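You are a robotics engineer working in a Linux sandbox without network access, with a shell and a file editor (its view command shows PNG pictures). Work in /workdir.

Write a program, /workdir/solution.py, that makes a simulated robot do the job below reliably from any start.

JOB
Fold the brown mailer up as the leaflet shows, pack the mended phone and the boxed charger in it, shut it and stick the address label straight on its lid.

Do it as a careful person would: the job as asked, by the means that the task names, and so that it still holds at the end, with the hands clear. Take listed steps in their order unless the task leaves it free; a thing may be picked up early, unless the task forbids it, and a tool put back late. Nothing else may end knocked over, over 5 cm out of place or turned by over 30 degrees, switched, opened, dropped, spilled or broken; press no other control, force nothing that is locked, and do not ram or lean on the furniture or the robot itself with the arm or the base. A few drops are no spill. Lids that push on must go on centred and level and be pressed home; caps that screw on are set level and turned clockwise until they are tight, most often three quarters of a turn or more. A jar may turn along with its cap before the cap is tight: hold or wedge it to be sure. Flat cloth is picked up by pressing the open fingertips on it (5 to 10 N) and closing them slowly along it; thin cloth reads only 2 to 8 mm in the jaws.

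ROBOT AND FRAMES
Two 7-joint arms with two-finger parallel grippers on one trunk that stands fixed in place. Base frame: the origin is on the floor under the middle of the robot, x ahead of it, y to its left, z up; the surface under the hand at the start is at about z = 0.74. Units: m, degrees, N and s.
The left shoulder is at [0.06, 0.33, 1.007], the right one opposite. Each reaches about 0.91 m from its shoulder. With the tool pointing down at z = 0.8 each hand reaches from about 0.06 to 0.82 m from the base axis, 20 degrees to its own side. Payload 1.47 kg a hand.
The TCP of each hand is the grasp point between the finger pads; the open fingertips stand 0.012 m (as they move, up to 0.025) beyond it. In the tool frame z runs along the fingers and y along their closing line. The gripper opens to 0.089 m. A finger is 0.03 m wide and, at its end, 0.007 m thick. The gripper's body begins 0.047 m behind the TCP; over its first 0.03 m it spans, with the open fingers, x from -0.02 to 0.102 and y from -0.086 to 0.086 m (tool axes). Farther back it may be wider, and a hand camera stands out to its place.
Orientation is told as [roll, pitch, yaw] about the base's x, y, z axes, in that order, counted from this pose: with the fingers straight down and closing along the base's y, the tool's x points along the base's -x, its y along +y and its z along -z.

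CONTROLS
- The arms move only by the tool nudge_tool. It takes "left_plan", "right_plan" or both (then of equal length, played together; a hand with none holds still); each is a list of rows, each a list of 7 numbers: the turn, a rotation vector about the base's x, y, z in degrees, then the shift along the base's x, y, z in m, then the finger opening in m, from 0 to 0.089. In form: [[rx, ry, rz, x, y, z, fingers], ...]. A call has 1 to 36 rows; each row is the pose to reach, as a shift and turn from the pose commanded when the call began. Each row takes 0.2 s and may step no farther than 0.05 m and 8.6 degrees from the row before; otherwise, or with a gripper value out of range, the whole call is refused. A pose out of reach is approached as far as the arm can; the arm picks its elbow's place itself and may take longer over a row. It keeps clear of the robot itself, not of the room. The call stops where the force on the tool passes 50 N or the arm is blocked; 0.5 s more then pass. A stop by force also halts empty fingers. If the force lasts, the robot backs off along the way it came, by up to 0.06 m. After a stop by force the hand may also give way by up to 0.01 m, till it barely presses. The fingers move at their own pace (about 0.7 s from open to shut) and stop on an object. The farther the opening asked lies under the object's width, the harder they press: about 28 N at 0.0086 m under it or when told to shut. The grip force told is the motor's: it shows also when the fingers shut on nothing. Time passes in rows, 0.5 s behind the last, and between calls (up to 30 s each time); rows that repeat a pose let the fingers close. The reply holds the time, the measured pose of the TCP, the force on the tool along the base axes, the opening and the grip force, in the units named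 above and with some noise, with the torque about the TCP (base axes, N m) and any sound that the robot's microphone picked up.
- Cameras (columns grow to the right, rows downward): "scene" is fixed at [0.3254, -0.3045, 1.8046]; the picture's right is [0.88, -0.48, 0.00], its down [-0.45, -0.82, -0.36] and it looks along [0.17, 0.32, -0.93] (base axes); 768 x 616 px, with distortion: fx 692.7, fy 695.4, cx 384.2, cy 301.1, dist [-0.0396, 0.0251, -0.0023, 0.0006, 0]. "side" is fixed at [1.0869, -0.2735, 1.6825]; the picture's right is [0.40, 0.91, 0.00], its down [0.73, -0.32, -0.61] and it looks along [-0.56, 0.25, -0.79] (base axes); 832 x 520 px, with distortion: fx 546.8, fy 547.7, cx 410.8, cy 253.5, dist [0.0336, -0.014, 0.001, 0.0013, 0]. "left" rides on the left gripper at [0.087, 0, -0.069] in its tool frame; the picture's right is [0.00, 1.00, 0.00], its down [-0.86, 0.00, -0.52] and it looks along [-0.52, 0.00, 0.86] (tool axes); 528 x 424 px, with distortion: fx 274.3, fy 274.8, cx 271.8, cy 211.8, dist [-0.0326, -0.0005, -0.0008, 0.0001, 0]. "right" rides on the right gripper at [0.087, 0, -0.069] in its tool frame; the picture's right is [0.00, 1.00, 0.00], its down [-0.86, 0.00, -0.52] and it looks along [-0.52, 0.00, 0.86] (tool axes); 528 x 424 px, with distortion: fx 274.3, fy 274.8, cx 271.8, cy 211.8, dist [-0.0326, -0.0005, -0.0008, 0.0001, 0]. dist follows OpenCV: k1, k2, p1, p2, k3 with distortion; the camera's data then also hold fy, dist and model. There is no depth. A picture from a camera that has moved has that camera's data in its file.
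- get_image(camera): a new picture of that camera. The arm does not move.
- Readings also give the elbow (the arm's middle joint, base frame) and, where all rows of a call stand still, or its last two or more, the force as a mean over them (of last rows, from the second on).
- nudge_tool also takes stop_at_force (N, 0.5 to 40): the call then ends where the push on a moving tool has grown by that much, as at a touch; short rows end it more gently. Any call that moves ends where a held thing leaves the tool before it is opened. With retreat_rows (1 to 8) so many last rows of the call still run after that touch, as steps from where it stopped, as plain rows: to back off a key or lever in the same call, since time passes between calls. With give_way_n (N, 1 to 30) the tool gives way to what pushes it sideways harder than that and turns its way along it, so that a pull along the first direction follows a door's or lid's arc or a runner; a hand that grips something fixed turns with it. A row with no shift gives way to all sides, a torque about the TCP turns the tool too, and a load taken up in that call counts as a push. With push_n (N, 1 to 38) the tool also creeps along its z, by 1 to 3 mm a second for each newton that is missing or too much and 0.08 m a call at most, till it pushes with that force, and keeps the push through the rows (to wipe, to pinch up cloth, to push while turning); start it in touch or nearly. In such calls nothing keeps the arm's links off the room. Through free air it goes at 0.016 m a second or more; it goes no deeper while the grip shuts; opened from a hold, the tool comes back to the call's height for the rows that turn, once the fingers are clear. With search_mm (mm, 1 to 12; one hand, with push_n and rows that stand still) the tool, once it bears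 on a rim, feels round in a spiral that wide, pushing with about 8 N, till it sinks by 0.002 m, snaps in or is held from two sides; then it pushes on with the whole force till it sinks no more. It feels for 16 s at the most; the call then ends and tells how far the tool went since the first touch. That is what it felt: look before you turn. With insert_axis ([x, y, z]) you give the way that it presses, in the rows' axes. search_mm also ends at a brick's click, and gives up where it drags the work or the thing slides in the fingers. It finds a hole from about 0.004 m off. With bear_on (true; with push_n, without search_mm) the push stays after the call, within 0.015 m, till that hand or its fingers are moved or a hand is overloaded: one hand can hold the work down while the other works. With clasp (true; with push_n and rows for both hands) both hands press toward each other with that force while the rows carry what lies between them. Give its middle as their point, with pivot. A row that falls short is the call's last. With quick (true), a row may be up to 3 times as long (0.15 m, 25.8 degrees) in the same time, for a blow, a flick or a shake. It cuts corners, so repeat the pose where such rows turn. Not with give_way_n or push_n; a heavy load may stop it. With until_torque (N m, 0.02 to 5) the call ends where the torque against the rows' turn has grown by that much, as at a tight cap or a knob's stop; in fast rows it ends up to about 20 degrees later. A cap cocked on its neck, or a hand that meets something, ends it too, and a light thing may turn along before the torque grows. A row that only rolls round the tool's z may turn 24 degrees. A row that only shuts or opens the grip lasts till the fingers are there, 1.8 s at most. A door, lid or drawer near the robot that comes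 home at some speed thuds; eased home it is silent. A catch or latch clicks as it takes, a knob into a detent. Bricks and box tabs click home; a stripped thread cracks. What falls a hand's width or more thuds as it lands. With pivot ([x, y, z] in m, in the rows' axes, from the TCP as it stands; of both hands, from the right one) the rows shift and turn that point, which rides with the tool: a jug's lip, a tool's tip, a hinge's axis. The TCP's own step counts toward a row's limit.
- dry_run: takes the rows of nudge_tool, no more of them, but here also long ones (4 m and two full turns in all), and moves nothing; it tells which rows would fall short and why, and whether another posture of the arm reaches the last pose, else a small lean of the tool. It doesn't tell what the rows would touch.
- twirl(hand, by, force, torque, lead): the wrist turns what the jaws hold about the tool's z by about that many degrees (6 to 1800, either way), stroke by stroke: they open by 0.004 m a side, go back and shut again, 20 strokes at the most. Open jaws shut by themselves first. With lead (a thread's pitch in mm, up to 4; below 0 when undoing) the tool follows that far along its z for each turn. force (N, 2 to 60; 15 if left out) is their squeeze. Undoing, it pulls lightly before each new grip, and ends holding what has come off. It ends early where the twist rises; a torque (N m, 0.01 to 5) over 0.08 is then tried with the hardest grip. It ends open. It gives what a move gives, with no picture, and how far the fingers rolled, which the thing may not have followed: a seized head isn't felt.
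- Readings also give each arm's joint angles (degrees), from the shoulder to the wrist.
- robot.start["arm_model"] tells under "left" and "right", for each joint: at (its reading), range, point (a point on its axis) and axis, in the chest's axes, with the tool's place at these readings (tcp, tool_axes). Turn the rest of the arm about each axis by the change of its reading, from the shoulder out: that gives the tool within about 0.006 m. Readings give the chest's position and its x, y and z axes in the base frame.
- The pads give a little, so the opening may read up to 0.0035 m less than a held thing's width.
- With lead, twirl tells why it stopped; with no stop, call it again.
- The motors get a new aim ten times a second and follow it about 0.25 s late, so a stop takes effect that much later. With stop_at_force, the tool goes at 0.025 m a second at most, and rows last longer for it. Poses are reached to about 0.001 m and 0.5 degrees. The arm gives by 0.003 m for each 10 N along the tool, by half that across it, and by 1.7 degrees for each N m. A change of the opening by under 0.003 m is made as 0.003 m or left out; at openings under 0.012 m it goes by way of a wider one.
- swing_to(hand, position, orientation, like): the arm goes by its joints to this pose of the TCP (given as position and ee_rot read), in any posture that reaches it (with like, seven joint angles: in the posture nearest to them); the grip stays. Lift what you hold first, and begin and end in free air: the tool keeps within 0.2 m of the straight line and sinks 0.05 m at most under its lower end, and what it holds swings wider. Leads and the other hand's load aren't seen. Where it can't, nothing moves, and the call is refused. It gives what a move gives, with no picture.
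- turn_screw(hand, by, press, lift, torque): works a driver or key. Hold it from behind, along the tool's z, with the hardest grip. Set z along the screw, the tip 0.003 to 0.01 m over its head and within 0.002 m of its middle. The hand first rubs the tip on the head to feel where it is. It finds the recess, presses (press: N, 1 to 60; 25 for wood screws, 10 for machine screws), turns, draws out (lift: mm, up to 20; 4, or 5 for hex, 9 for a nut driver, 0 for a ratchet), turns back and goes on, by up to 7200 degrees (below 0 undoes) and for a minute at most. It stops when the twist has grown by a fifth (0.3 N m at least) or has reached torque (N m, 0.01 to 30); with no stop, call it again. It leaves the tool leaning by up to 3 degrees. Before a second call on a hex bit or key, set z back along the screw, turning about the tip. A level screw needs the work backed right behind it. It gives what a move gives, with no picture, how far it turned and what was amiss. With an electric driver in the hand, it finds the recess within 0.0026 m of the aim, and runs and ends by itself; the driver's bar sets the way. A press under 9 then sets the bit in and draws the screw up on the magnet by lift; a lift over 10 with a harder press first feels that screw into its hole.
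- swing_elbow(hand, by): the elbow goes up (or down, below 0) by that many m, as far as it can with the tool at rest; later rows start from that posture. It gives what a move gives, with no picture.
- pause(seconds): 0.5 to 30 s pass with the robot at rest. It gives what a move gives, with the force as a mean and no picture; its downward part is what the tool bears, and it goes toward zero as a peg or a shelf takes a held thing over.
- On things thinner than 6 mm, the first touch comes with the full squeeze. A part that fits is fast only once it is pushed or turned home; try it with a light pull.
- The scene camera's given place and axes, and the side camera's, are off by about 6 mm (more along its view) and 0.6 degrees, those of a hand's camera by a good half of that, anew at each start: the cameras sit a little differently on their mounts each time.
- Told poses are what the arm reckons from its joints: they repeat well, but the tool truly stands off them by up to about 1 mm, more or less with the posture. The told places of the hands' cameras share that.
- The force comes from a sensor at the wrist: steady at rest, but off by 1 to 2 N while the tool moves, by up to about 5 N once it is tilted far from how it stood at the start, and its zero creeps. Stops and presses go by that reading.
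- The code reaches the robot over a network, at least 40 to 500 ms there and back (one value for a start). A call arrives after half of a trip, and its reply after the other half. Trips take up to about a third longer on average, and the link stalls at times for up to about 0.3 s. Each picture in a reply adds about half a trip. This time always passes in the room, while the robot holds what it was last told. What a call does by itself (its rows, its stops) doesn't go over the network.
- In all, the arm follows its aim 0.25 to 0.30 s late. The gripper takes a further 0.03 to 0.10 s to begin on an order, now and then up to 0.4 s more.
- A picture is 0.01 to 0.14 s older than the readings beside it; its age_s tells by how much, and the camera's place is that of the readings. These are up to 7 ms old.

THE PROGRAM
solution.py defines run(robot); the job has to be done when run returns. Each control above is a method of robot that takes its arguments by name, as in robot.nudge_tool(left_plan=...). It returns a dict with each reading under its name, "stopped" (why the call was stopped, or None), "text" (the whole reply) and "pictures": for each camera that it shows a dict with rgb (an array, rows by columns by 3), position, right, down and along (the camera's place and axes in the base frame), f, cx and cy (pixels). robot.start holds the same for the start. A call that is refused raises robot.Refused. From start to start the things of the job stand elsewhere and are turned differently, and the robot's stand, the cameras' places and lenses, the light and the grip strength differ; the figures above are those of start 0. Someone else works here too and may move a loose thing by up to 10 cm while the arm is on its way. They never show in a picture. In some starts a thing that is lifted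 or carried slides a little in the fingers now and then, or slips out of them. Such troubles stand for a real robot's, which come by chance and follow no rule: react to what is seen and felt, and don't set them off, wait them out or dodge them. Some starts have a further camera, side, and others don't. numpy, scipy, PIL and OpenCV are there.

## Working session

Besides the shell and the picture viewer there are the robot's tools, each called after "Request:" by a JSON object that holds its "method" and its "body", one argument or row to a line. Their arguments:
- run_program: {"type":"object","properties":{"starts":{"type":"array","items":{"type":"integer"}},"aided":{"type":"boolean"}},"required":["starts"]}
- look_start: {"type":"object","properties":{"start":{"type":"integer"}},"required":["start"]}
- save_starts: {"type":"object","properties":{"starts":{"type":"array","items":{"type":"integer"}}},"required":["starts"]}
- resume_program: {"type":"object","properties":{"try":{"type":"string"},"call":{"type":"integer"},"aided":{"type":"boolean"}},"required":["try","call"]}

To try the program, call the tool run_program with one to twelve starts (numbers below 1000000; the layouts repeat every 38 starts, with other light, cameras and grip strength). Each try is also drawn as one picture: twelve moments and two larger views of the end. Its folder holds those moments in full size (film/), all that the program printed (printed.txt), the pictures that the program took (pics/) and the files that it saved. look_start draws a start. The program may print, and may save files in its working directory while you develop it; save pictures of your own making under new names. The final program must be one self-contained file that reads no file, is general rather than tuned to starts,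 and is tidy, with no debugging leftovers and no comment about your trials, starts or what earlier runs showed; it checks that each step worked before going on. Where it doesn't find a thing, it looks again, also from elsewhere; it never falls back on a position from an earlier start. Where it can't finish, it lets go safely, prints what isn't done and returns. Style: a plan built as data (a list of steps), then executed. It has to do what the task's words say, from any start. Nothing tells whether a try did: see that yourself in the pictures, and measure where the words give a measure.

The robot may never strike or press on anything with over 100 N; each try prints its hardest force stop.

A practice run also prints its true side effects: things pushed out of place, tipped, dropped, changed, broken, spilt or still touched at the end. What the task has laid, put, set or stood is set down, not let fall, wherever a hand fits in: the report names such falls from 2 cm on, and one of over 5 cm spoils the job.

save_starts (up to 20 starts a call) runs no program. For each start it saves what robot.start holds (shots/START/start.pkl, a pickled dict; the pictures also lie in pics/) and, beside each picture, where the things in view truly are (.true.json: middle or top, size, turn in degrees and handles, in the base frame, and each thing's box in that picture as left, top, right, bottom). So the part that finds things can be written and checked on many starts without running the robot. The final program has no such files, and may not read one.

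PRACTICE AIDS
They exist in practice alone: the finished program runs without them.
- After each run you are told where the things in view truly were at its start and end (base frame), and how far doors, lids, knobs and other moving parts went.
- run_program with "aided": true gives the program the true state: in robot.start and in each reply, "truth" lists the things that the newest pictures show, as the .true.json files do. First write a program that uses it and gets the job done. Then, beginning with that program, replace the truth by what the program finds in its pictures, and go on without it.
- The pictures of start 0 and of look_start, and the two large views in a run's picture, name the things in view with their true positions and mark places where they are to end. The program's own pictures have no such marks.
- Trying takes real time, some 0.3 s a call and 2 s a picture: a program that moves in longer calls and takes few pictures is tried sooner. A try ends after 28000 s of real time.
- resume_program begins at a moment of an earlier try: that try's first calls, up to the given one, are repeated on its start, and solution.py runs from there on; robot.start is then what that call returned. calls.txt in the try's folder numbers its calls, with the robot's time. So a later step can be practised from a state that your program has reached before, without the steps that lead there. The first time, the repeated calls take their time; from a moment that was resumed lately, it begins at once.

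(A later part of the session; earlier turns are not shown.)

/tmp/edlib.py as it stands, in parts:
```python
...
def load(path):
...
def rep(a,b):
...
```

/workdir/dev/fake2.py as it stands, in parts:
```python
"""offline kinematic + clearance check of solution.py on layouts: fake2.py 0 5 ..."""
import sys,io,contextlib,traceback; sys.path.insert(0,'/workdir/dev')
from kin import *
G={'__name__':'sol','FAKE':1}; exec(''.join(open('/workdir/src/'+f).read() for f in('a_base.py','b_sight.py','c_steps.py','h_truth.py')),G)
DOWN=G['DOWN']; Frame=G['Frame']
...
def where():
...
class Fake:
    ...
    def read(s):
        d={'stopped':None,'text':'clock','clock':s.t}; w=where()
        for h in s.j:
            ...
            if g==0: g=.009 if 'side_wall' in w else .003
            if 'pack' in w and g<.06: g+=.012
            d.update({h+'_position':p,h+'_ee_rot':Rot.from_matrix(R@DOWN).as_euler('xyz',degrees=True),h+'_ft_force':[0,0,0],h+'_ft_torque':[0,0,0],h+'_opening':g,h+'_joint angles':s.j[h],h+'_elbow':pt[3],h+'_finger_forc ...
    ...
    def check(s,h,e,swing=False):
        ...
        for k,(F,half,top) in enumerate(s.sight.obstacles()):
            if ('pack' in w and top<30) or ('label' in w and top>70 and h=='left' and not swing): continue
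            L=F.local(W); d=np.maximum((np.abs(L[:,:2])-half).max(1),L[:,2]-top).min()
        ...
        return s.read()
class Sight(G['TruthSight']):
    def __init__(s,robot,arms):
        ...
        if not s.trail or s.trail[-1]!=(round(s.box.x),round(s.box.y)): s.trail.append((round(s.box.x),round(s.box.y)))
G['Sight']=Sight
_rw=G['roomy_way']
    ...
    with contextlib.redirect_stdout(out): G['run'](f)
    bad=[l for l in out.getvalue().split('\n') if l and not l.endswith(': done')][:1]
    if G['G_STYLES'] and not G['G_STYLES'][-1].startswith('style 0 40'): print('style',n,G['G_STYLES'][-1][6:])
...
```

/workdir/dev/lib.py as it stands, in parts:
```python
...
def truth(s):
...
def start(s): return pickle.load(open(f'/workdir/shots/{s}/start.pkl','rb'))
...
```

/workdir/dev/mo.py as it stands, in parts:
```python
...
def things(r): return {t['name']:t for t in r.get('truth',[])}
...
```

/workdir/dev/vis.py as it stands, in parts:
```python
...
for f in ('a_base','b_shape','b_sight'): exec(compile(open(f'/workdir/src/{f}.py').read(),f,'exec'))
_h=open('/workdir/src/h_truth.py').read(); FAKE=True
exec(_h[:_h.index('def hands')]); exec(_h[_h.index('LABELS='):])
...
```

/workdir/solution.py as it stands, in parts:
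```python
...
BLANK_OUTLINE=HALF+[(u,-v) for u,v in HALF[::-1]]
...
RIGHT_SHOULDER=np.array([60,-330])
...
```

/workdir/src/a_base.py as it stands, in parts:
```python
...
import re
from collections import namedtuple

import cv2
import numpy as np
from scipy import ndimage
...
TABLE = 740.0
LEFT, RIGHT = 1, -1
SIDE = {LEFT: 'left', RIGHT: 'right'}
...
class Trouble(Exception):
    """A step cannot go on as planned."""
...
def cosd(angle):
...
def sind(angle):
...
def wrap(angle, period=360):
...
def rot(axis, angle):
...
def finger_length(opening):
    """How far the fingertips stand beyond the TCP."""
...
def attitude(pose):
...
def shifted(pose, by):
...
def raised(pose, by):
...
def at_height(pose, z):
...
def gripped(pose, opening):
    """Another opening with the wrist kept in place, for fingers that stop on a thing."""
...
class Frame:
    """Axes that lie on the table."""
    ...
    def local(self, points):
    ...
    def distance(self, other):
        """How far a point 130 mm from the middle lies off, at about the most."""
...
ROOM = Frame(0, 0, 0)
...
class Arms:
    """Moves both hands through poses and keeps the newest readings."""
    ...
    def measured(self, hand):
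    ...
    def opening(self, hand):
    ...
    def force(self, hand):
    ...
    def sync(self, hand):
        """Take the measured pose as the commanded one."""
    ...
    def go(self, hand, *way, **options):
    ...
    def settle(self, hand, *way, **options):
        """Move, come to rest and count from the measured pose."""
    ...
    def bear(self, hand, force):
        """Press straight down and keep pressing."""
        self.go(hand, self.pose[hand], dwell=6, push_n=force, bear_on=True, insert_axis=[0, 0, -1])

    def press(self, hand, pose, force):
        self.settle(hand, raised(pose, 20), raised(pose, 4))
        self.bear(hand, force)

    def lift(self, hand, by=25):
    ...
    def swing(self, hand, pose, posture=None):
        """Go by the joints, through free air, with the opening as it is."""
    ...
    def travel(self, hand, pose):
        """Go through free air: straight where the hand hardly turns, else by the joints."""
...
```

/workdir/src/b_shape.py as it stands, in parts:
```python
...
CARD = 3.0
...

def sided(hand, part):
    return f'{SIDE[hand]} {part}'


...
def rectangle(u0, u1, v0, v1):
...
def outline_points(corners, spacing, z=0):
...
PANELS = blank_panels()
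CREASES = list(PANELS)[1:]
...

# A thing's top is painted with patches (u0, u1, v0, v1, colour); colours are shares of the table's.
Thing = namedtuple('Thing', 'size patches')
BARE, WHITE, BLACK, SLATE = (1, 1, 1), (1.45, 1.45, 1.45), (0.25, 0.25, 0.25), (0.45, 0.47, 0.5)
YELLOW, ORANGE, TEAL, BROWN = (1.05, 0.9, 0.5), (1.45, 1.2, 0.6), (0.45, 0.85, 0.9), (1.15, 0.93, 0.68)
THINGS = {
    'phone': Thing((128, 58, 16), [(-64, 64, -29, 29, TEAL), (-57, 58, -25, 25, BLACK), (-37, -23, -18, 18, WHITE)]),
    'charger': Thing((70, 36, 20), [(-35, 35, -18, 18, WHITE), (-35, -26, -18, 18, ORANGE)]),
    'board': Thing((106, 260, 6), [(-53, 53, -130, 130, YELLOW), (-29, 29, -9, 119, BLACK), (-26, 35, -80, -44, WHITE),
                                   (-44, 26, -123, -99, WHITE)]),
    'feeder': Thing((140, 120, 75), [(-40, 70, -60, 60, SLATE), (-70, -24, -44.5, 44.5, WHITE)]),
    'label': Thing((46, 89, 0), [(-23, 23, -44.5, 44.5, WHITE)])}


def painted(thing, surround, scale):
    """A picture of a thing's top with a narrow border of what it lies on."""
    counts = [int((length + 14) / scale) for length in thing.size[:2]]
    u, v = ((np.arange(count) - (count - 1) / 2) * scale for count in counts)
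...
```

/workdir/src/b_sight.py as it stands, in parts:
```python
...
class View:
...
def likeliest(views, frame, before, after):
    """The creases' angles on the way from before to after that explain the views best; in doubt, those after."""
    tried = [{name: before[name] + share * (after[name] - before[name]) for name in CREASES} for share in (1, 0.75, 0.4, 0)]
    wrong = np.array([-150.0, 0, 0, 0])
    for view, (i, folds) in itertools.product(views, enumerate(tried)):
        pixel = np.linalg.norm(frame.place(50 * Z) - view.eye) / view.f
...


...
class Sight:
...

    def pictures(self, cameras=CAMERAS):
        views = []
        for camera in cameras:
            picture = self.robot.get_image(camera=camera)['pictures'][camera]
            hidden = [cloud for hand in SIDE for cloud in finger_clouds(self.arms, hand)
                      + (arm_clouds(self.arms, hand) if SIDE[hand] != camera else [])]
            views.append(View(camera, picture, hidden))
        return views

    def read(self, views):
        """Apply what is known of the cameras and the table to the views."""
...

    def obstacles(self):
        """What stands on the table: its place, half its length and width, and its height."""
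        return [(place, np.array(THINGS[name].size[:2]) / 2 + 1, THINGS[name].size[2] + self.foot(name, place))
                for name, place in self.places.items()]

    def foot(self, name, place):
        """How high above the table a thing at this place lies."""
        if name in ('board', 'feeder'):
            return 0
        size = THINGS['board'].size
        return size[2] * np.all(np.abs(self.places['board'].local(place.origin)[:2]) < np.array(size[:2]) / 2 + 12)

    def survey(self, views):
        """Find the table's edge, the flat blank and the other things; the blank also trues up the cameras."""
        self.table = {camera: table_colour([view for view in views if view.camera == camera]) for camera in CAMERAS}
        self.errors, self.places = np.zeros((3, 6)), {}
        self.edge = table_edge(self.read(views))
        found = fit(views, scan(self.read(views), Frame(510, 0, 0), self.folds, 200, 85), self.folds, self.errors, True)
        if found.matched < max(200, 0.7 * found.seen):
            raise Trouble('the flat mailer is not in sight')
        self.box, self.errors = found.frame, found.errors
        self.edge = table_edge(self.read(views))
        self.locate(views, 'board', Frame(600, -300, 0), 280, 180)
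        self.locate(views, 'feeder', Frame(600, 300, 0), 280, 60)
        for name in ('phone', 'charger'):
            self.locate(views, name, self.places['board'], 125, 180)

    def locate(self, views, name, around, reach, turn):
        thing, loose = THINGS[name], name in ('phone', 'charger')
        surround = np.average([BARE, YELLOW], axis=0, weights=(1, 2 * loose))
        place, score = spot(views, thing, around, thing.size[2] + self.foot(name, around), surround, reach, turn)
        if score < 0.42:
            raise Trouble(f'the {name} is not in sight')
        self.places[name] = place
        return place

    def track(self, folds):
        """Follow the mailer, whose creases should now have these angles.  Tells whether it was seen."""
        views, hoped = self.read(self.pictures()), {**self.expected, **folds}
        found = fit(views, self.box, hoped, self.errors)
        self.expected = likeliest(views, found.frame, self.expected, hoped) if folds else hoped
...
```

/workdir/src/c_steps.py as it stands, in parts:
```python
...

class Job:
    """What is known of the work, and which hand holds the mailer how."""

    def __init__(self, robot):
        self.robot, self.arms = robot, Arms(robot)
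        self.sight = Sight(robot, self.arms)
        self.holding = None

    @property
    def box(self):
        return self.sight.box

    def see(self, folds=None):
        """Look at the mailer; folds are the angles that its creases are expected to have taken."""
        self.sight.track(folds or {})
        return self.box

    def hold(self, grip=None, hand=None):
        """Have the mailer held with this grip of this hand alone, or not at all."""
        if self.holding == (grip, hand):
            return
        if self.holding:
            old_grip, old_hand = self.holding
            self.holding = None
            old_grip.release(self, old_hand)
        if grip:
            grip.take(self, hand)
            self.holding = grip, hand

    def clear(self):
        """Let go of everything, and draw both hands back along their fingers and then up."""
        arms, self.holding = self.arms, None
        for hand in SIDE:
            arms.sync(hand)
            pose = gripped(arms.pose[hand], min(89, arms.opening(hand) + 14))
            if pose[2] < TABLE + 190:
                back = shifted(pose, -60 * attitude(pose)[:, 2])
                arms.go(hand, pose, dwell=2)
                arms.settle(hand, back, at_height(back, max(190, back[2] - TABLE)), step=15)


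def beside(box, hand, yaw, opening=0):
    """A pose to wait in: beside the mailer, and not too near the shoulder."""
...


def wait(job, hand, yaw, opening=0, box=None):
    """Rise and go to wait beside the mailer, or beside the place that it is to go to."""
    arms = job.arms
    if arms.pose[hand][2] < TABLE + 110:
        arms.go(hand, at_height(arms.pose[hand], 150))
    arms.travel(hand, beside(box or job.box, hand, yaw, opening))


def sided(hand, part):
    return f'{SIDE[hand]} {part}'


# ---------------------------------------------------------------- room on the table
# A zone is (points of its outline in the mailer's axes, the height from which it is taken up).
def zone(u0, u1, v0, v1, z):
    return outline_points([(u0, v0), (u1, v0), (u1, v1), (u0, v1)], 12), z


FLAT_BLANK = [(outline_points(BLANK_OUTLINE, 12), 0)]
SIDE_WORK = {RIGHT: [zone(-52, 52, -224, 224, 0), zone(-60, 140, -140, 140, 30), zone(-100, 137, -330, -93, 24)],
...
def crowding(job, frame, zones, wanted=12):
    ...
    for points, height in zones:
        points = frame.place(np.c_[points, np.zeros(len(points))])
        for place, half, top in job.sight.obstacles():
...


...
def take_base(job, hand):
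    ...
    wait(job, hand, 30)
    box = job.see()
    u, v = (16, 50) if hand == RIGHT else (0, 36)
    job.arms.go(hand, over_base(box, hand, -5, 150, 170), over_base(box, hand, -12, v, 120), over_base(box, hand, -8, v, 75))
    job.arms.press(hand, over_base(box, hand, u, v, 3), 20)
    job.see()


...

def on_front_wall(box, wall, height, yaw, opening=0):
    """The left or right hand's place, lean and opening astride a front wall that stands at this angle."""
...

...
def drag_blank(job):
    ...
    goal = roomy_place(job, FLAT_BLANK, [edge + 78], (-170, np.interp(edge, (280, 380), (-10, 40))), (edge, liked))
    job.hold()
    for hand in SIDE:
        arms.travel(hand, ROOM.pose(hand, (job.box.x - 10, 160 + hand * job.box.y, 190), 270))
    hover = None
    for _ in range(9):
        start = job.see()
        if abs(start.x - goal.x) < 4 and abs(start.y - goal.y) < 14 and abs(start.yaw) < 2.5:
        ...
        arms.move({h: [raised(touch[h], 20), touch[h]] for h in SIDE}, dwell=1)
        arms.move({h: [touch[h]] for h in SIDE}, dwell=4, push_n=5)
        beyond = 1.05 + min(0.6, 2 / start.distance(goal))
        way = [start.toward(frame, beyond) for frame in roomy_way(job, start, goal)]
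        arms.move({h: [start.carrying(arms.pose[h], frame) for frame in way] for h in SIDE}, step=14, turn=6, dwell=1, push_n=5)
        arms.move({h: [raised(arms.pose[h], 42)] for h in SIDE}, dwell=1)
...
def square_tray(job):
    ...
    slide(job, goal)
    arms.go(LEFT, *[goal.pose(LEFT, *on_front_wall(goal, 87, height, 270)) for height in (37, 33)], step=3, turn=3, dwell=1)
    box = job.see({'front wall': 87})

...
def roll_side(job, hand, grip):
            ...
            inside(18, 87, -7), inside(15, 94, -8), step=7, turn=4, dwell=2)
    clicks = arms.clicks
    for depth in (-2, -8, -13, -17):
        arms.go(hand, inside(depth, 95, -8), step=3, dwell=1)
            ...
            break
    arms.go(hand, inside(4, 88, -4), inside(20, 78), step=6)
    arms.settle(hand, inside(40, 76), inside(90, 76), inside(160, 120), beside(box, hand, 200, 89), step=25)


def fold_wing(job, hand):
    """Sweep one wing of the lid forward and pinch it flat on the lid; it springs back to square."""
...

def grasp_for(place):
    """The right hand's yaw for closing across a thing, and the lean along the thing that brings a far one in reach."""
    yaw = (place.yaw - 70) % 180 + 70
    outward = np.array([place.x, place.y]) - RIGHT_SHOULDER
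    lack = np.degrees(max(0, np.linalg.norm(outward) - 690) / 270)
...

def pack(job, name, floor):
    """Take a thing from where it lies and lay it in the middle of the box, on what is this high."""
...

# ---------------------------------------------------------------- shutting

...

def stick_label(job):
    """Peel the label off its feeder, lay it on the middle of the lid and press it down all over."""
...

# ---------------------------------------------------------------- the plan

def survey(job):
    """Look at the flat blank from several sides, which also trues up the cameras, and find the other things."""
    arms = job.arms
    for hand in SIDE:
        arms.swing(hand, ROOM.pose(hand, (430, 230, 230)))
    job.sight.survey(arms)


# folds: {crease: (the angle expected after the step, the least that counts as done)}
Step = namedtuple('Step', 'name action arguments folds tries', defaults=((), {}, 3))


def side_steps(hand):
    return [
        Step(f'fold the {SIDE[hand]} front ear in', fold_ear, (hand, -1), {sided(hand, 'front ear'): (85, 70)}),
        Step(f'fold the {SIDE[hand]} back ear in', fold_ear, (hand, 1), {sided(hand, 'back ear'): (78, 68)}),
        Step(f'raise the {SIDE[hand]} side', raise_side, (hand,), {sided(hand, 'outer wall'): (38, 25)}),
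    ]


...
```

```bash
cd /workdir; cp -r src /tmp/src_bak1; cat > /tmp/e.py <<'EOF'
import sys; sys.path.insert(0,'/workdir/dev')
import edlib as E
from edlib import load,rep,between,save
load('a_base.py')
rep('''        self.settle(hand, raised(pose, 20), raised(pose, 4))
        self.bear(hand, force)
''','''        self.settle(hand, raised(pose, 20), raised(pose, 3))
        self.bear(hand, force / 2)
        self.bear(hand, force)
''')
rep("self.go(hand, self.pose[hand], dwell=6, push_n=force, bear_on=True","self.go(hand, self.pose[hand], dwell=4, push_n=force, bear_on=True")
save()

load('b_shape.py')
between("# A thing's top is painted","def painted",'''# A thing's top is painted with patches (u0, u1, v0, v1, colour); colours are shares of the table's.
# It counts as seen where a picture is at least this alike.
Thing = namedtuple('Thing', 'size alike patches')
BARE, WHITE, BLACK, SLATE = (1, 1, 1), (1.45, 1.45, 1.45), (0.25, 0.25, 0.25), (0.45, 0.47, 0.5)
YELLOW, ORANGE, TEAL = (1.05, 0.9, 0.5), (1.45, 1.2, 0.6), (0.45, 0.85, 0.9)
BROWN, SHADE = (1.15, 0.93, 0.68), (0.4, 0.3, 0.2)
THINGS = {
    'phone': Thing((128, 58, 16), 0.42, [(-64, 64, -29, 29, TEAL), (-57, 58, -25, 25, BLACK), (-37, -23, -18, 18, WHITE)]),
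    'charger': Thing((70, 36, 20), 0.54, [(-35, 35, -18, 18, WHITE), (-35, -26, -18, 18, ORANGE)]),
    'board': Thing((106, 260, 6), 0.36, [(-53, 53, -130, 130, YELLOW), (-29, 29, -9, 119, BLACK),
                                         (-26, 35, -80, -44, WHITE), (-44, 26, -123, -99, WHITE)]),
    'feeder': Thing((140, 120, 75), 0.42, [(-40, 70, -60, 60, SLATE), (-70, -24, -44.5, 44.5, WHITE)]),
    'label': Thing((46, 89, 0), 0.42, [(-23, 23, -44.5, 44.5, WHITE)])}


''')
save()

load('b_sight.py')
rep('''    tried = [{name: before[name] + share * (after[name] - before[name]) for name in CREASES} for share in (1, 0.75, 0.4, 0)]
    wrong = np.array([-150.0, 0, 0, 0])
''','''    shares, wrong = np.transpose([(1, 0), (0.85, 500), (0.7, 500), (0.4, 100), (0, 100)])
    tried = [{name: before[name] + share * (after[name] - before[name]) for name in CREASES} for share in shares]
''')
between("    def pictures(self","    def read(self",'''    def pictures(self, cameras=CAMERAS):
        views = []
        for camera in cameras:
            picture = self.robot.get_image(camera=camera)['pictures'][camera]
            hidden = [cloud for hand in SIDE for cloud in finger_clouds(self.arms, hand)
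                      + (arm_clouds(self.arms, hand) if SIDE[hand] != camera else [])]
            views.append(View(camera, picture, hidden))
        return views

''')
i=E.s.index("    def obstacles(self)")
E.s=E.s[:i]+'''    def obstacles(self):
        """What stands on the table: its place, half its length and width, and its height."""
        return [(place, np.array(THINGS[name].size[:2]) / 2 + 1, THINGS[name].size[2] + self.ground(name, place)[0])
                for name, place in self.places.items()]

    def in_mailer(self, place):
        return np.all(np.abs(self.box.local(place.origin)[:2]) < (45, 80))

    def ground(self, name, place):
        """How high above the table a thing at this place lies, and the colour round it."""
        if name in ('board', 'feeder'):
            return 0, BARE
        if name == 'label':
            return (65.5, BROWN) if self.in_mailer(place) else (75, np.average([SLATE, BARE], axis=0, weights=(3, 1)))
        if self.in_mailer(place):
            return CARD + THINGS['phone'].size[2] * (name == 'charger'), SHADE
        size = np.array(THINGS['board'].size)
        if np.all(np.abs(self.places['board'].local(place.origin)[:2]) < size[:2] / 2 + 12):
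            return size[2], np.average([YELLOW, BARE], axis=0, weights=(2, 1))
        return 0, BARE

    def locate(self, views, name, around, reach, turn):
        """Search for a thing within this reach and turn of a frame.  Tells whether it is there."""
        thing, (foot, surround) = THINGS[name], self.ground(name, around)
        place, alike = spot(views, thing, around, foot + thing.size[2], surround, reach, turn)
        there = alike > thing.alike * (0.7 if surround is SHADE else 1)
        if there:
            self.places[name] = place
        return there

    def survey(self, views):
        """Find the table's edge, the flat blank and the other things; the blank also trues up the cameras."""
        self.table = {camera: table_colour([view for view in views if view.camera == camera]) for camera in CAMERAS}
        self.errors, self.places, self.edge = np.zeros((3, 6)), {}, 270
        self.edge = table_edge(self.read(views))
        found = fit(views, scan(self.read(views), Frame(510, 0, 0), self.folds, 200, 85), self.folds, self.errors, True)
        if found.matched < max(200, 0.65 * found.seen):
            raise Trouble('the flat mailer is not in sight')
        self.box, self.errors = found.frame, found.errors
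        self.edge = table_edge(self.read(views))
        for name, around, reach, turn in (('board', Frame(600, -300, 0), 280, 180), ('feeder', Frame(600, 300, 0), 280, 60),
                                          ('phone', None, 190, 180), ('charger', None, 190, 180)):
            if not self.locate(views, name, around or self.places['board'], reach, turn):
                raise Trouble(f'the {name} is not in sight')

    def find(self, name):
        """Look for the phone, the charger or the label: where it was, in or on the mailer, then all round."""
        views = self.read(self.pictures())
        if name == 'label':
            self.locate(views, 'feeder', self.places['feeder'], 125, 30)
            feeder = self.places['feeder']
            searches = (Frame(*feeder.place((-47, 0, 0))[:2], feeder.yaw), 12, 8), (self.box, 45, 45)
        else:
            searches = (self.places[name], 125, 180), (self.box, 55, 180), (Frame(self.box.x + 100, self.box.y - 200, 0), 330, 180)
        return self.places[name] if any(self.locate(views, name, *search) for search in searches) else None

    def track(self, folds):
        """Follow the mailer, whose creases should now have these angles.  Tells whether it was seen."""
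        views, hoped = self.read(self.pictures()), {**self.expected, **folds}
        found = fit(views, self.box, hoped, self.errors)
        self.expected = likeliest(views, found.frame, self.expected, hoped) if folds else hoped
        if any(abs(self.expected[name] - hoped[name]) > 1 for name in folds):
            found = fit(views, self.box, self.expected, self.errors)
        if found.matched < 0.8 * found.seen:
            moved = fit(views, scan(views, self.box, self.expected, 130, 45), self.expected, self.errors)
            found = moved if moved.matched > 1.2 * found.matched + 5 else found
        if found.matched <= 0.35 * found.seen:
            return False
        self.box, self.folds = found.frame, found.folds
        return True
'''
save()

load('c_steps.py')
between("class Job:","def beside",'''class Job:
    """What is known of the work, and which hand holds the mailer how."""

    def __init__(self, robot):
        self.robot, self.arms = robot, Arms(robot)
        self.sight = Sight(robot, self.arms)
        self.holding, self.locked, self.setbacks = None, set(), 0

    @property
    def box(self):
        return self.sight.box

    def see(self, folds=None):
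        """Look at the mailer; folds are the angles that its creases are expected to have taken."""
        if not self.sight.track(folds or {}):
            raise Trouble('the mailer is not in sight')
        return self.box

    def find(self, name):
        place = self.sight.find(name)
        if not place:
            raise Trouble(f'the {name} is not in sight')
        return place

    def hold(self, grip=None, hand=None):
        """Have the mailer held with this grip of this hand alone, or not at all."""
        if self.holding == (grip, hand):
            return
        if self.holding:
            old_grip, old_hand = self.holding
            self.holding = None
            old_grip.release(self, old_hand)
        if grip:
            grip.take(self, hand)
            self.holding = grip, hand


''')
between("def sided(hand","# ---------------------------------------------------------------- room on",'''def withdraw(job, hand):
    """Open the fingers a little, draw the hand back along them and up, and go to look at the mailer from the side."""
    arms, box = job.arms, job.box
    arms.sync(hand)
    if arms.pose[hand][2] < TABLE + 130:
        pose = gripped(arms.pose[hand], min(89, arms.opening(hand) + 12))
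        back = shifted(pose, -60 * attitude(pose)[:, 2])
        arms.go(hand, pose, dwell=2)
        arms.settle(hand, back, at_height(back, max(150, back[2] - TABLE)), step=15)
    outward = hand * max(0, 190 - hand * box.local(arms.pose[hand][:3])[1])
    arms.go(hand, at_height(shifted(arms.pose[hand], outward * box.axes[:, 1]), 190))
    arms.travel(hand, raised(beside(box, hand, 270, 40), 15 * job.setbacks))


def let_go(job):
    """After a setback: bring the working hand clear, then the holding one, and look again."""
    holder = job.holding and job.holding[1]
    moves = [partial(withdraw, job, hand) for hand in SIDE if hand != holder]
    moves += [job.hold, partial(withdraw, job, holder)] if holder else []
    for move in moves + ([job.see] if job.sight.places else []):
        with suppress(Trouble, job.robot.Refused):
            move()


''')
rep("return outline_points([(u0, v0), (u1, v0), (u1, v1), (u0, v1)], 12), z","return outline_points(rectangle(u0, u1, v0, v1), 12), z")
rep("FLAT_BLANK = [(outline_points(BLANK_OUTLINE, 12), 0)]","FLAT_BLANK = [(np.concatenate([outline_points(panel.corners, 15) for panel in PANELS.values()]), 0)]")
rep("points = frame.place(np.c_[points, np.zeros(len(points))])","points = frame.place(points)")
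rep("def on_front_wall(box, wall,","def on_front_wall(wall,")
rep("on_front_wall(box, wall, height","on_front_wall(wall, height")
rep("on_front_wall(goal, 87,","on_front_wall(87,")
rep("    for _ in range(9):\n        start = job.see()","    for _ in range(12):\n        start = job.see()")
rep("arms.move({h: [touch[h]] for h in SIDE}, dwell=4, push_n=5)","arms.move({h: [touch[h]] for h in SIDE}, dwell=4, push_n=7)")
rep("beyond = 1.05 + min(0.6, 2 / start.distance(goal))","beyond = 1.12 + min(0.5, 2 / start.distance(goal))")
rep("step=14, turn=6, dwell=1, push_n=5)","step=9, turn=4, dwell=1, push_n=7)")
rep('''    job.hold()
    wait(job, RIGHT, 180, box=Frame(goal.x, min(goal.y, job.box.y), 0))
''','''    if job.box.x < 340:
        carry(job, goal)
    job.hold()
    wait(job, RIGHT, 180, box=Frame(goal.x, min(goal.y, job.box.y), 0))
''')
rep("box = job.see({'front wall': 87})","box = job.see({'front wall': 87, 'left outer wall': 32})")
rep('''    arms = job.arms
    job.hold(grip, -hand)
    box = job.box

    def pushing(v, z, lean, opening):
        """The inner fingertip is at (v, z)."""
        return box.pose(hand, (6, v, z), 180, (0, lean), opening, (0, -opening / 2, 0))

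''','''    if hand in job.locked:
        return
    job.hold(grip, -hand)
    arms, box, clicks = job.arms, job.box, job.arms.clicks

''')
between("    clicks = arms.clicks\n    for depth","    arms.go(hand, inside(4, 88",'''    for depth in (-2, -7, -11, -14, -17):
        arms.go(hand, inside(depth, 95, -8), step=3, dwell=1)
        job.note('lock')
        if arms.clicks > clicks:
            job.locked.add(hand)
        if arms.force(hand)[2] > (27 if hand in job.locked else 41):
            break
''')
rep('''beside(box, hand, 200, 89), step=25)
''','''beside(box, hand, 200, 89), step=25)
    if hand not in job.locked:
        raise Trouble('the tab has not clicked into its slot')
''')
rep("outward = np.array([place.x, place.y]) - RIGHT_SHOULDER","outward = np.array([place.x, place.y]) - RIGHT_SHOULDER")
rep("def grasp_for(place):","RIGHT_SHOULDER = 60, -330\n\n\ndef grasp_for(place):")
between("def pack(job","# ---------------------------------------------------------------- shutting",'''def over_thing(place, z, opening):
    yaw, lean = grasp_for(place)
    return np.array([place.x, place.y, TABLE + z, yaw, lean * cosd(yaw), lean * sind(yaw), opening])


def hover_over(job, name, place, opening):
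    """Bring the open fingers just above a thing, following it if it is moved.  Returns its place."""
    arms = job.arms
    for _ in range(5):
        arms.go(RIGHT, at_height(arms.pose[RIGHT], max(120, arms.pose[RIGHT][2] - TABLE)),
                over_thing(place, 120, opening), over_thing(place, 60, opening), dwell=1)
        aimed, place = place, job.find(name)
        if np.hypot(place.x - aimed.x, place.y - aimed.y) < 10:
            return place
    raise Trouble(f'the {name} does not stay in one place')


def pack(job, name):
    """Take a thing from where it lies and lay it in the middle of the box."""
    arms, sight, width = job.arms, job.sight, THINGS[name].size[1]
    job.hold()
    arms.go(LEFT, job.box.pose(LEFT, (-20, 230, 170), 270, opening=89))
    place = job.find(name)
    if sight.in_mailer(place):
        return
    place = hover_over(job, name, place, width + 26)
    (yaw, lean), foot, floor = grasp_for(place), sight.ground(name, place)[0], sight.ground(name, job.box)[0]
    bite = 5 + 15 * sind(abs(lean))

    def in_box(u, v, z, opening=width - 12):
        frame = Frame(*job.box.place((u, v, 0))[:2], job.box.yaw + (90 if yaw < 180 else 270))
        return gripped(frame.pose(LEFT, (0, 0, z + bite), 0, (lean, 0), width), opening)

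    def carried(*way, step):
        arms.go(RIGHT, *way, step=step, dwell=1, loaded=True)
        if abs(arms.opening(RIGHT) - width) > 5:
            raise Trouble(f'the {name} is not between the fingers')

    arms.go(RIGHT, over_thing(place, 45, width + 22), over_thing(place, foot + bite, width + 22), step=15, dwell=1)
    arms.go(RIGHT, gripped(over_thing(place, foot + bite, width), width - 12), dwell=3)
    carried(at_height(arms.pose[RIGHT], 36 + bite), step=15)
    carried(in_box(-25, -180, 36), step=25)
    job.see()
    carried(in_box(-20, -175, 80), in_box(-20, 0, 80), in_box(0, 0, 72), in_box(0, 0, floor + 16), step=20)
    set_down(arms, RIGHT, floor + bite - 5, width + 8)
    arms.go(RIGHT, raised(arms.pose[RIGHT], 20), in_box(-10, 0, 115, width + 8), step=25, dwell=1)
    sight.places[name] = job.box
    if not sight.in_mailer(job.find(name)):
        raise Trouble(f'the {name} is not in the box')
    arms.go(RIGHT, in_box(-25, -200, 150, width + 8))


''')
rep('''    box = job.see()

    def fork(''','''    box = job.see()
    if job.sight.folds['lid'] > -30:
        raise Trouble('the lid does not lean back far enough to be forked')

    def fork(''')
between("def stick_label(job)","# ---------------------------------------------------------------- the plan",'''def on_lid_top(box, u, v, z, lean=0):
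    """The shut right hand over the shut lid."""
    return box.pose(RIGHT, (u, v, z), 270, (lean, 0), point=(0, 6.5 * (lean > 0), 0))


def peel_label(job):
    """Pinch the label's free edge and peel it off its feeder.  Returns the swivel, and the posture for laying it."""
    arms = job.arms
    label = job.sight.places['label']
    for _ in range(3):
        swivel, pitch, pick, lay = label_grasp(job, label)
        job.note(f'style {swivel} {pitch} {pick.round()} {lay.round()}')
        arms.swing(LEFT, pinching(label, swivel, pitch, -45, 160), pick)
        aimed, label = label, job.find('label')
        if label.distance(aimed) < 20:
            break
    at = partial(pinching, label, swivel, pitch)
    arms.go(LEFT, at(-50, 62, 30), at(-14, 62, 30), step=15, dwell=1)
    arms.go(LEFT, at(-14, 72, 24), at(-14, 80, 14), step=4, dwell=1)
    arms.go(LEFT, at(-14, 80), dwell=4)
    arms.go(LEFT, at(-22, 92), at(-40, 118), step=5)
    arms.go(LEFT, at(-45, 160), step=15, dwell=1)
    if job.sight.find('label'):
        raise Trouble('the label is still on its feeder')
    return swivel, lay


def lay_label(job):
    """Lay the label on the middle of the lid, and hold its far edge down while the fingers leave it."""
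    arms = job.arms
    job.hold()
    arms.travel(LEFT, job.box.pose(LEFT, (20, 200, 190), 180))
    if job.sight.in_mailer(job.find('label')):
        return
    arms.go(RIGHT, on_lid_top(job.box, 60, 190, 170, 20))
    swivel, lay = peel_label(job)
    arms.swing(LEFT, pinching(job.box, swivel, 40, -10, 160), lay)
    box = job.see()
    at, pressing = partial(pinching, box, swivel, 40), partial(on_lid_top, box)
    arms.go(LEFT, at(-4, 92), step=10, dwell=1)
    job.note('near')
    arms.go(LEFT, at(-4, 86), at(-8, 78), at(-11.5, 69), step=3, dwell=1)
    arms.go(RIGHT, pressing(30, 22, 105, 30), pressing(17, 22, 72, 30), dwell=1)
    arms.go(RIGHT, pressing(17, 22, 56, 30), step=3, dwell=1)
    job.note('pressed')
    arms.go(LEFT, at(-11.5, 69, 14), dwell=2)
    arms.go(LEFT, at(-30, 70, 14), step=4)
    arms.go(LEFT, at(-60, 95, 14), at(-40, 165, 14), step=15)
    job.note('withdrawn')
    arms.go(RIGHT, pressing(17, 22, 75, 30), step=10)
    arms.go(RIGHT, pressing(60, 150, 130, 20), beside(box, RIGHT, 270))
    wait(job, LEFT, 180)
    if not job.sight.in_mailer(job.find('label')):
        raise Trouble('the label is not on the lid')


def press_label(job):
    """Press the label down all over, and see that it lies straight."""
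    arms, label = job.arms, job.sight.places['label']
    arms.go(RIGHT, on_lid_top(label, 15, 30, 80))
    for u, v in itertools.product((15, 0, -15), (30, 0, -30)):
        arms.go(RIGHT, *[on_lid_top(label, u, v, z) for z in (72, 65, 58, 58, 72)], step=7)
    arms.go(RIGHT, on_lid_top(label, 0, 0, 100), on_lid_top(job.box, 0, 150, 150), dwell=1)
    box, label = job.see(), job.find('label')
    print(f'The label lies {np.linalg.norm(box.local(label.origin)):.0f} mm off the middle of the lid'
          f' and {abs(label.yaw - box.yaw):.1f} degrees askew.')


''')
between("def survey(job)","def side_steps",'''def survey(job):
    """Look at the flat blank from several sides, which also trues up the cameras, and find the other things."""
    arms, views = job.arms, []
    elsewhere = job.setbacks * np.array([-15, 30, 20])
    for at, yaw, cameras in (((430, 230, 230), 180, CAMERAS), ((630, 320, 250), 180, CAMERAS),
                             ((520, 170, 200), 75, CAMERAS[1:]), ((540, 190, 220), 270, CAMERAS)):
        poses = {hand: ROOM.pose(hand, at + elsewhere, yaw, opening=89) for hand in SIDE}
        for hand in SIDE if not views else ():
            arms.swing(hand, poses[hand])
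        arms.move({hand: [pose] for hand, pose in poses.items()}, dwell=1)
        views += job.sight.pictures(cameras)
    job.sight.survey(views)


# folds: the angles that creases are to have after the step; slack: by how much they may fall short.
Step = namedtuple('Step', 'name action arguments folds slack', defaults=((), {}, 18))


''')
i=E.s.index("def side_steps")
E.s=E.s[:i]+'''def pair(part, angle):
    return {sided(hand, part): angle for hand in SIDE}


def side_steps(hand):
    side = SIDE[hand]
    return [Step(f'fold the {side} front ear in', fold_ear, (hand, -1), {f'{side} front ear': 85, 'front wall': 71}),
            Step(f'fold the {side} back ear in', fold_ear, (hand, 1), {f'{side} back ear': 78, 'back wall': 71}),
            Step(f'raise the {side} side', raise_side, (hand,), {f'{side} outer wall': 38})]


def double_wall(hand):
    return {'front wall': 88, 'back wall': 86, sided(hand, 'front ear'): 89, sided(hand, 'back ear'): 87,
            sided(hand, 'outer wall'): 89, sided(hand, 'wall top'): 88, sided(hand, 'inner wall'): 91}


PLAN = [
    Step('find the things', survey),
    Step('crease the back wall', crease_back_wall, (), {'back wall': 35}, 10),
    Step('stand the back wall up', stand_back_wall, (), {'back wall': 79, **pair('back ear', -10)}),
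    Step('stand the front wall up', stand_front_wall, (), {'front wall': 76}),
    *side_steps(RIGHT),
    *side_steps(LEFT),
    Step('stand the long walls upright', square_tray, (), {'back wall': 81}, 8),
    Step('roll the right wall down and lock it', roll_side, (RIGHT, FRONT_WALL), double_wall(RIGHT)),
    Step('roll the left wall down and lock it', roll_side, (LEFT, SIDE_WALL), double_wall(LEFT)),
    Step('set the box where there is room', carry_box),
    Step('fold the left wing', fold_wing, (LEFT,), {'left lid wing': 93}),
    Step('fold the right wing', fold_wing, (RIGHT,), {'right lid wing': 93}),
    Step('fold the tuck flap', fold_tuck, (), {'tuck flap': 56, 'lid': -48}),
    Step('pack the phone', pack, ('phone',)),
    Step('pack the charger', pack, ('charger',)),
    Step('shut the lid', shut_lid, (), {'lid': 91, 'tuck flap': 88}, 10),
    Step('lay the label on the lid', lay_label),
    Step('press the label down', press_label),
]
TRIES = 3


def attempt(job, step):
    """Do a step once and check it.  Returns what is amiss, or None."""
    try:
        step.action(job, *step.arguments)
        if step.folds:
            job.see(step.folds)
    except (Trouble, job.robot.Refused) as trouble:
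        let_go(job)
        return str(trouble)
    short = [name for name, angle in step.folds.items() if np.sign(angle) * (angle - job.sight.folds[name]) > step.slack]
    return 'not folded far enough: ' + ', '.join(short) if short else None


def run(robot):
    job = Job(robot)
    for index, step in enumerate(PLAN):
        for job.setbacks in range(TRIES):
            amiss = attempt(job, step)
            print(f'{step.name}: {amiss or "done"}')
            if not amiss:
                break
        else:
            let_go(job)
            print('Not done:', '; '.join(rest.name for rest in PLAN[index:]))
            return
'''
save()
load('a_base.py')
rep("from collections import namedtuple\n","from collections import namedtuple\nfrom contextlib import suppress\nfrom functools import partial\n")
save()
EOF
python3 /tmp/e.py
cat > src/mk <<'EOF'
#!/bin/sh
# mk [hooks]: with no hook the notes are left out
cd /workdir/src
if [ $# = 0 ]; then cat a_base.py b_shape.py b_sight.py c_steps.py | grep -v 'job\.note(' > ../solution.py
else cat a_base.py b_shape.py b_sight.py c_steps.py "$@" > ../solution.py; fi
python3 -c "compile(open('../solution.py').read(),'s','exec')"; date
EOF
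cat > src/h_log.py <<'EOF'
# ======== dev hook: logging and recording
import pickle,time,traceback
LOG=open('log.txt','w') if not globals().get('FAKE') else None
def log(*a):
    if LOG: print(*a,file=LOG,flush=True)
SH={'front wall':'F','back wall':'B','lid':'lid','tuck flap':'tuck','left front ear':'lfe','right front ear':'rfe','left back ear':'lbe','right back ear':'rbe','left outer wall':'lo','left wall top':'lt','left inner wall':'li','right outer wall':'ro','right wall top':'rt','right inner wall':'ri','left lid wing':'lw','right lid wing':'rw'}
TN={'phone':('mended phone',90),'charger':('boxed charger',0),'label':('address label',90)}
def true_frame(T):
    m=T['brown mailer']; yaw=m['yaw']+90
    pts=[(T['brown mailer '+k]['pivot'][:2],v) for k,v in (('left outer wall',(0,.0933)),('right outer wall',(0,-.0933)),('front wall',(-.0515,0)),('back wall',(.0515,0))) if 'pivot' in T.get('brown mailer '+k,{})]+[(m['centre'][:2],(0,0))]
    A=np.array([p for p,_ in pts]); B=np.array([v for _,v in pts])
    if np.ptp(B,axis=0).max()>0.15:
        a=A-A.mean(0); c=B-B.mean(0); yaw=np.degrees(np.arctan2((c[:,0]*a[:,1]-c[:,1]*a[:,0]).sum(),(a*c).sum()))
    o=1000*(A.mean(0)-rot(Z,yaw)[:2,:2]@B.mean(0))
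    return Frame(o[0],o[1],wrap(yaw))
def true_folds(T): return {k:T['brown mailer '+k]['now'] for k in SH if 'now' in T.get('brown mailer '+k,{})}
def true_thing(T,name):
    t=T[TN[name][0]]; return Frame(1000*t['centre'][0],1000*t['centre'][1],wrap(t['yaw']+TN[name][1])),1000*t['foot_top_z'][0]-TABLE
def hands(arms,F):
    out=''
    for h in SIDE:
        p,R=arms.measured(h); out+=' | %s %.0f %.0f %.0f F%.0f %.0f %.0f o%.1f'%(SIDE[h][0],*F.local(p+R[:,2]*finger_length(arms.opening(h))),*arms.force(h),arms.opening(h))
    return out
def err(F,G,per=360): d=G.local(F.origin); return 'e(%.1f %.1f %.1f)'%(d[0],d[1],wrap(F.yaw-G.yaw,per))
def caller():
    return '/'.join(f.name for f in traceback.extract_stack()[-8:-2] if f.name not in('run','attempt','see','<module>','hold','track','grab','find','g','move','go','settle','record','_note','_attempt'))[-36:]
def xyz(F): return float(F.x),float(F.y),float(F.yaw)
class Spy:
    def __init__(s,r): s.r=r; s.start=r.start; s.Refused=r.Refused; s.calls=0; s.n=0; s.T={}; s.P={}; s.rec=[]; s.states=[]; s.notes=[]
    def __getattr__(s,n):
        f=getattr(s.r,n)
        def g(**k):
            try: r=f(**k)
            except s.Refused as e:
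                if n!='get_image': log('   REFUSED',n,str(e)[:300])
                raise
            s.calls+=1
            if n=='get_image':
                s.T.update({t['name']:t for t in r.get('truth',[])}); s.P[k['camera']]=s.n; s.n+=1
            else:
                notes=[l for l in r['text'].split('\n') if not l.startswith(('clock','left_','right_','chest','left joints','right joints','stops so far','hardest','truth'))]
                if notes: log('   note[%s]:'%caller(),str(notes)[:200])
                if r['left_elbow'][1]>.44: log('   ELBOW',caller(),r['left_elbow'])
            return r
        return g
    def save(s): pickle.dump(dict(rec=s.rec,states=s.states,start={k:v for k,v in s.start.items() if k!='pictures'}),open('rec.pkl','wb'))
MARKS=[]
_fit,_spot=fit,spot
def fit(*a,**k): r=_fit(*a,**k); MARKS.append('%d/%d'%(r.matched,r.seen)); return r
def spot(*a,**k): r=_spot(*a,**k); MARKS.append('s%.2f'%r[1]); return r
_Sight=Sight
class Sight(_Sight):
    def record(s,kind,**extra):
        spy=s.robot; spy.rec.append(dict(kind=kind,where=caller(),pics=spy.P,truth=spy.T,now={k:v for k,v in s.arms.now.items() if k not in('pictures','truth')},prior=xyz(s.box),expected=dict(s.expected),**extra))
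        spy.T,spy.P={},{}; spy.save(); return spy.rec[-1]
    def pictures(s,cameras=CAMERAS):
        v=super().pictures(cameras); s.record('survey' if 'survey' in caller() else 'look'); return v
    def tell(s,kind,extra='',**more):
        r=s.robot.rec[-1]; r.update(more); T=r['truth']; r['kind']=r['kind'] if r['kind']=='survey' else kind; txt='%.0f %.0f %.1f '%xyz(s.box)
        if 'brown mailer' in T:
            F=true_frame(T); TF=true_folds(T); txt='%.0f %.0f %.1f '%xyz(F)+err(s.box,F)+(' TILT%d'%T['brown mailer']['tilt'] if T['brown mailer'].get('tilt',0)>1 else '')
            txt+=''.join(' %s=%.0f'%(SH[k],v)+('/%.0f'%s.folds[k] if abs(s.folds[k]-v)>6 and kind=='track' else '') for k,v in TF.items() if abs(v)>3 or abs(s.folds[k]-v)>6)
        else: txt+=' '.join('%s~%.0f'%(SH[k],v) for k,v in s.folds.items() if abs(v)>3)
        log('%3d %4.0fs %s [%s]'%(len(s.robot.rec)-1,s.arms.now['clock'],kind,r['where']),' '.join(MARKS),extra,txt,hands(s.arms,s.box)); MARKS.clear()
    def survey(s,views):
        try: super().survey(views)
        finally: s.tell('survey','edge %.1f'%s.edge+str({k:np.round(xyz(v)).tolist() for k,v in s.places.items()}))
    def track(s,folds):
        ok=super().track(folds); s.tell('track','' if ok else 'LOST',folds=folds); return ok
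    def find(s,name):
        p=super().find(name); T=s.robot.rec[-1]['truth']; t=T.get(TN[name][0])
        s.tell('find','%s %s '%(name,p and np.round(xyz(p)).tolist())+(err(p,true_thing(T,name)[0],180) if p and t else '')+(' true %s y%s t%s z%s'%(t['centre'],t['yaw'],t['tilt'],t['foot_top_z']) if t else ''),name=name); return p
def _note(job,tag):
    if globals().get('FAKE'): return 'style' in tag and G_STYLES.append(tag)
    if 'truth' in job.robot.start and tag in NOTES:
        try: job.robot.get_image(camera='side')
        except job.robot.Refused: job.robot.get_image(camera='scene')
        job.sight.record('note'); T=job.robot.rec[-1]['truth']; t=T.get('address label')
        job.sight.tell('note',tag+(' label %s y%s t%s'%(t['centre'],t['yaw'],t['tilt']) if t and tag in('near','pressed','withdrawn') else ''))
    else: log('     ',tag,hands(job.arms,job.box))
NOTES=('near','pressed','withdrawn','second push','fork')
G_STYLES=[]
Job.note=_note
_run=run; _attempt=attempt
def state(job):
    s=job.sight; GR={BASE:'BASE',SIDE_WALL:'SIDE_WALL',FRONT_WALL:'FRONT_WALL'}
    return dict(errors=np.array(s.errors).tolist(),table={k:v.tolist() for k,v in s.table.items()},box=xyz(s.box),edge=float(s.edge),places={k:xyz(v) for k,v in s.places.items()},
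        expected={k:float(v) for k,v in s.expected.items()},folds={k:float(v) for k,v in s.folds.items()},holding=job.holding and (GR[job.holding[0]],job.holding[1]),locked=list(job.locked),
        pose={h:job.arms.pose[h].tolist() for h in SIDE},aim={h:[a.tolist() for a in job.arms.aim[h]] for h in SIDE},now={k:v for k,v in job.arms.now.items() if k not in('pictures','truth','arm_model')})
def attempt(job,step):
    if not globals().get('FAKE'):
        job.robot.states.append(dict(step=step.name,call=job.robot.calls,**state(job))); job.robot.save(); log('==',step.name,'@%d'%job.robot.calls)
    amiss=_attempt(job,step)
    if amiss: log('   AMISS',amiss)
    return amiss
def run(robot):
    t=time.time()
    try: _run(robot if globals().get('FAKE') else Spy(robot))
    except Exception: log(traceback.format_exc()); raise
    log('real',time.time()-t)
EOF
python3 - <<'EOF'
import re
s=open('/workdir/dev/fake2.py').read()
s=s.replace("('a_base.py','b_sight.py','c_steps.py','h_truth.py')","('a_base.py','b_shape.py','b_sight.py','c_steps.py','h_log.py')")
a=s.index("class Sight(G['TruthSight'])"); b=s.index("G['Sight']=Sight")
EDG=re.search(r'EDGES=.*',open('/workdir/src/h_truth.py').read()).group()
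s=s[:a]+EDG+'''
class Sight(G['_Sight']):
    def __init__(s,robot,arms):
        super().__init__(robot,arms); s.T=T=truth(robot.n); s.box=G['true_frame'](T); s.edge=EDGES[robot.n]; robot.sight=s; s.trail=[]; s.labelled=0
        p,c=[1000*np.array(T[n]['centre']) for n in('mended phone','boxed charger')]; b=p+(c-p)*55/117; L=G['true_thing'](T,'label')[0]
        s.places=dict(board=Frame(b[0],b[1],T['mended phone']['yaw']),feeder=Frame(*L.place((47,0,0))[:2],L.yaw),phone=G['true_thing'](T,'phone')[0],charger=G['true_thing'](T,'charger')[0]); s.L=L
    def pictures(s,*a): return []
    def survey(s,v): pass
    def obstacles(s): return [o for o,n in zip(super().obstacles(),s.places) if n!='label' and not s.in_mailer(o[0])]
    def find(s,name):
        if name=='label':
            s.labelled+=1; s.places['label']=s.L if s.labelled<3 else s.box
            if s.labelled==3: return None
        return s.places[name]
    def track(s,folds):
        s.folds={**s.folds,**folds}; w=where()
        if not s.trail or s.trail[-1]!=(round(s.box.x),round(s.box.y)): s.trail.append((round(s.box.x),round(s.box.y)))
        return True
'''+s[b:]
s=s.replace("d={'stopped':None,'text':'clock','clock':s.t}","d={'stopped':None,'text':'clock heard: click','clock':s.t}")
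s=s.replace("if 'pack' in w and g<.06","if ('pack' in w or 'carried' in w) and g<.06").replace("('pack' in w and top<30)","(('pack' in w or 'carried' in w) and top<30)")
s=s.replace("if l and not l.endswith(': done')","if l and not l.endswith((': done','askew.'))")
open('/workdir/dev/fake2.py','w').write(s)
EOF
src/mk h_log.py; time dev/fk
```

```text
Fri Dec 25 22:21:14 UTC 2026
style 0 -10 40 [ -4. -29.   0. 165. 101.  18. -19.] [ 62.  16.   0. 130.  83. -36.  53.]
style 16 20 60 [ 20. -15.   0. 151. 126. -40. -16.] [ 64.  40.   0.  92. 119. -66.  19.]
style 22 10 40 [ 44.  -6.   0. 162.  85. -44.  50.] [ 64.  31.   0. 105. 113. -55.  26.]
style 24 10 40 [ 13.  -8.   0. 165.  58. -35.  56.] [ 64.  31.   0. 105. 113. -55.  26.]
style 28 20 40 [ 22.  -6.   0. 165.  70. -43.  49.] [ 64.  40.   0.  92. 119. -66.  19.]
style 30 30 40 [ 60.   1.   0. 161. 100. -58.  47.] [ 64.  55.   0.  67. 124. -81.   9.]
style 34 10 40 [ 73.  -3.   0. 159. 121. -60.  55.] [ 64.  31.   0. 105. 113. -55.  26.]
style 9 -10 40 [-44. -31.   0. 165.  67.  54. -23.] [ 62.  16.   0. 130.  83. -36.  53.]
style 19 10 40 [-11.  -7.   0. 165. -16. -30.  89.] [ 64.  31.   0. 105. 113. -55.  26.]
style 25 10 40 [ 38.  -2.   0. 157.  97. -49.  49.] [ 64.  31.   0. 105. 113. -55.  26.]
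style 29 -10 40 [-13. -26.   0. 162.  96.  23. -18.] [ 62.  16.   0. 130.  83. -36.  53.]
style 35 10 40 [ -7.  -5.   0. 163. -14. -29.  88.] [ 64.  31.   0. 105. 113. -55.  26.]
carry:1022/wait:811 swing lid 18:0 20:0 22:0 28:0 30:0 3:0 7:0 9:0 21:0 25:0
crease_back_wall:1055/drag_blank:1001 drag brush 18:15 11:9
crease_back_wall:1055/drag_blank:1002 J7 22:170
lay_label:1494 other 30:-14
lay_label:1496 other 30:-14
roll_side:1197/release_front_wall:967 J7 26:175 32:175 34:170 3:175
roll_side:1197/release_front_wall:968 J7 26:175 32:175 34:170 3:175
roll_side:1197/release_front_wall:969 J7 26:175 32:175 3:175
roll_side:1197/release_front_wall:969 wall 26:459 32:467 3:431
roll_side:1216 J7 26:174 32:172
roll_side:1216 swing low 26:-20 32:-21 34:-79 3:-47
roll_side:1216 wall 26:459 32:467 3:431
square_tray:1179/take_front_wall:955 J7 0:173 30:173 32:175 34:175 3:175 7:171
square_tray:1179/take_front_wall:956 J7 0:173 30:173 32:175 34:175 3:175 7:171 21:170
square_tray:1179/take_front_wall:958 J7 30:173 7:172 21:171
square_tray:1180/slide:1015 J7 0:173 14:171 26:175 30:173 32:175 34:175 3:175 7:171 37:174
square_tray:1181 J7 26:175 32:175 34:175 3:175 37:170
stand_back_wall:1100 reach 17:3
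real	0m58.407s
user	1m53.749s
sys	0m0.368s
```

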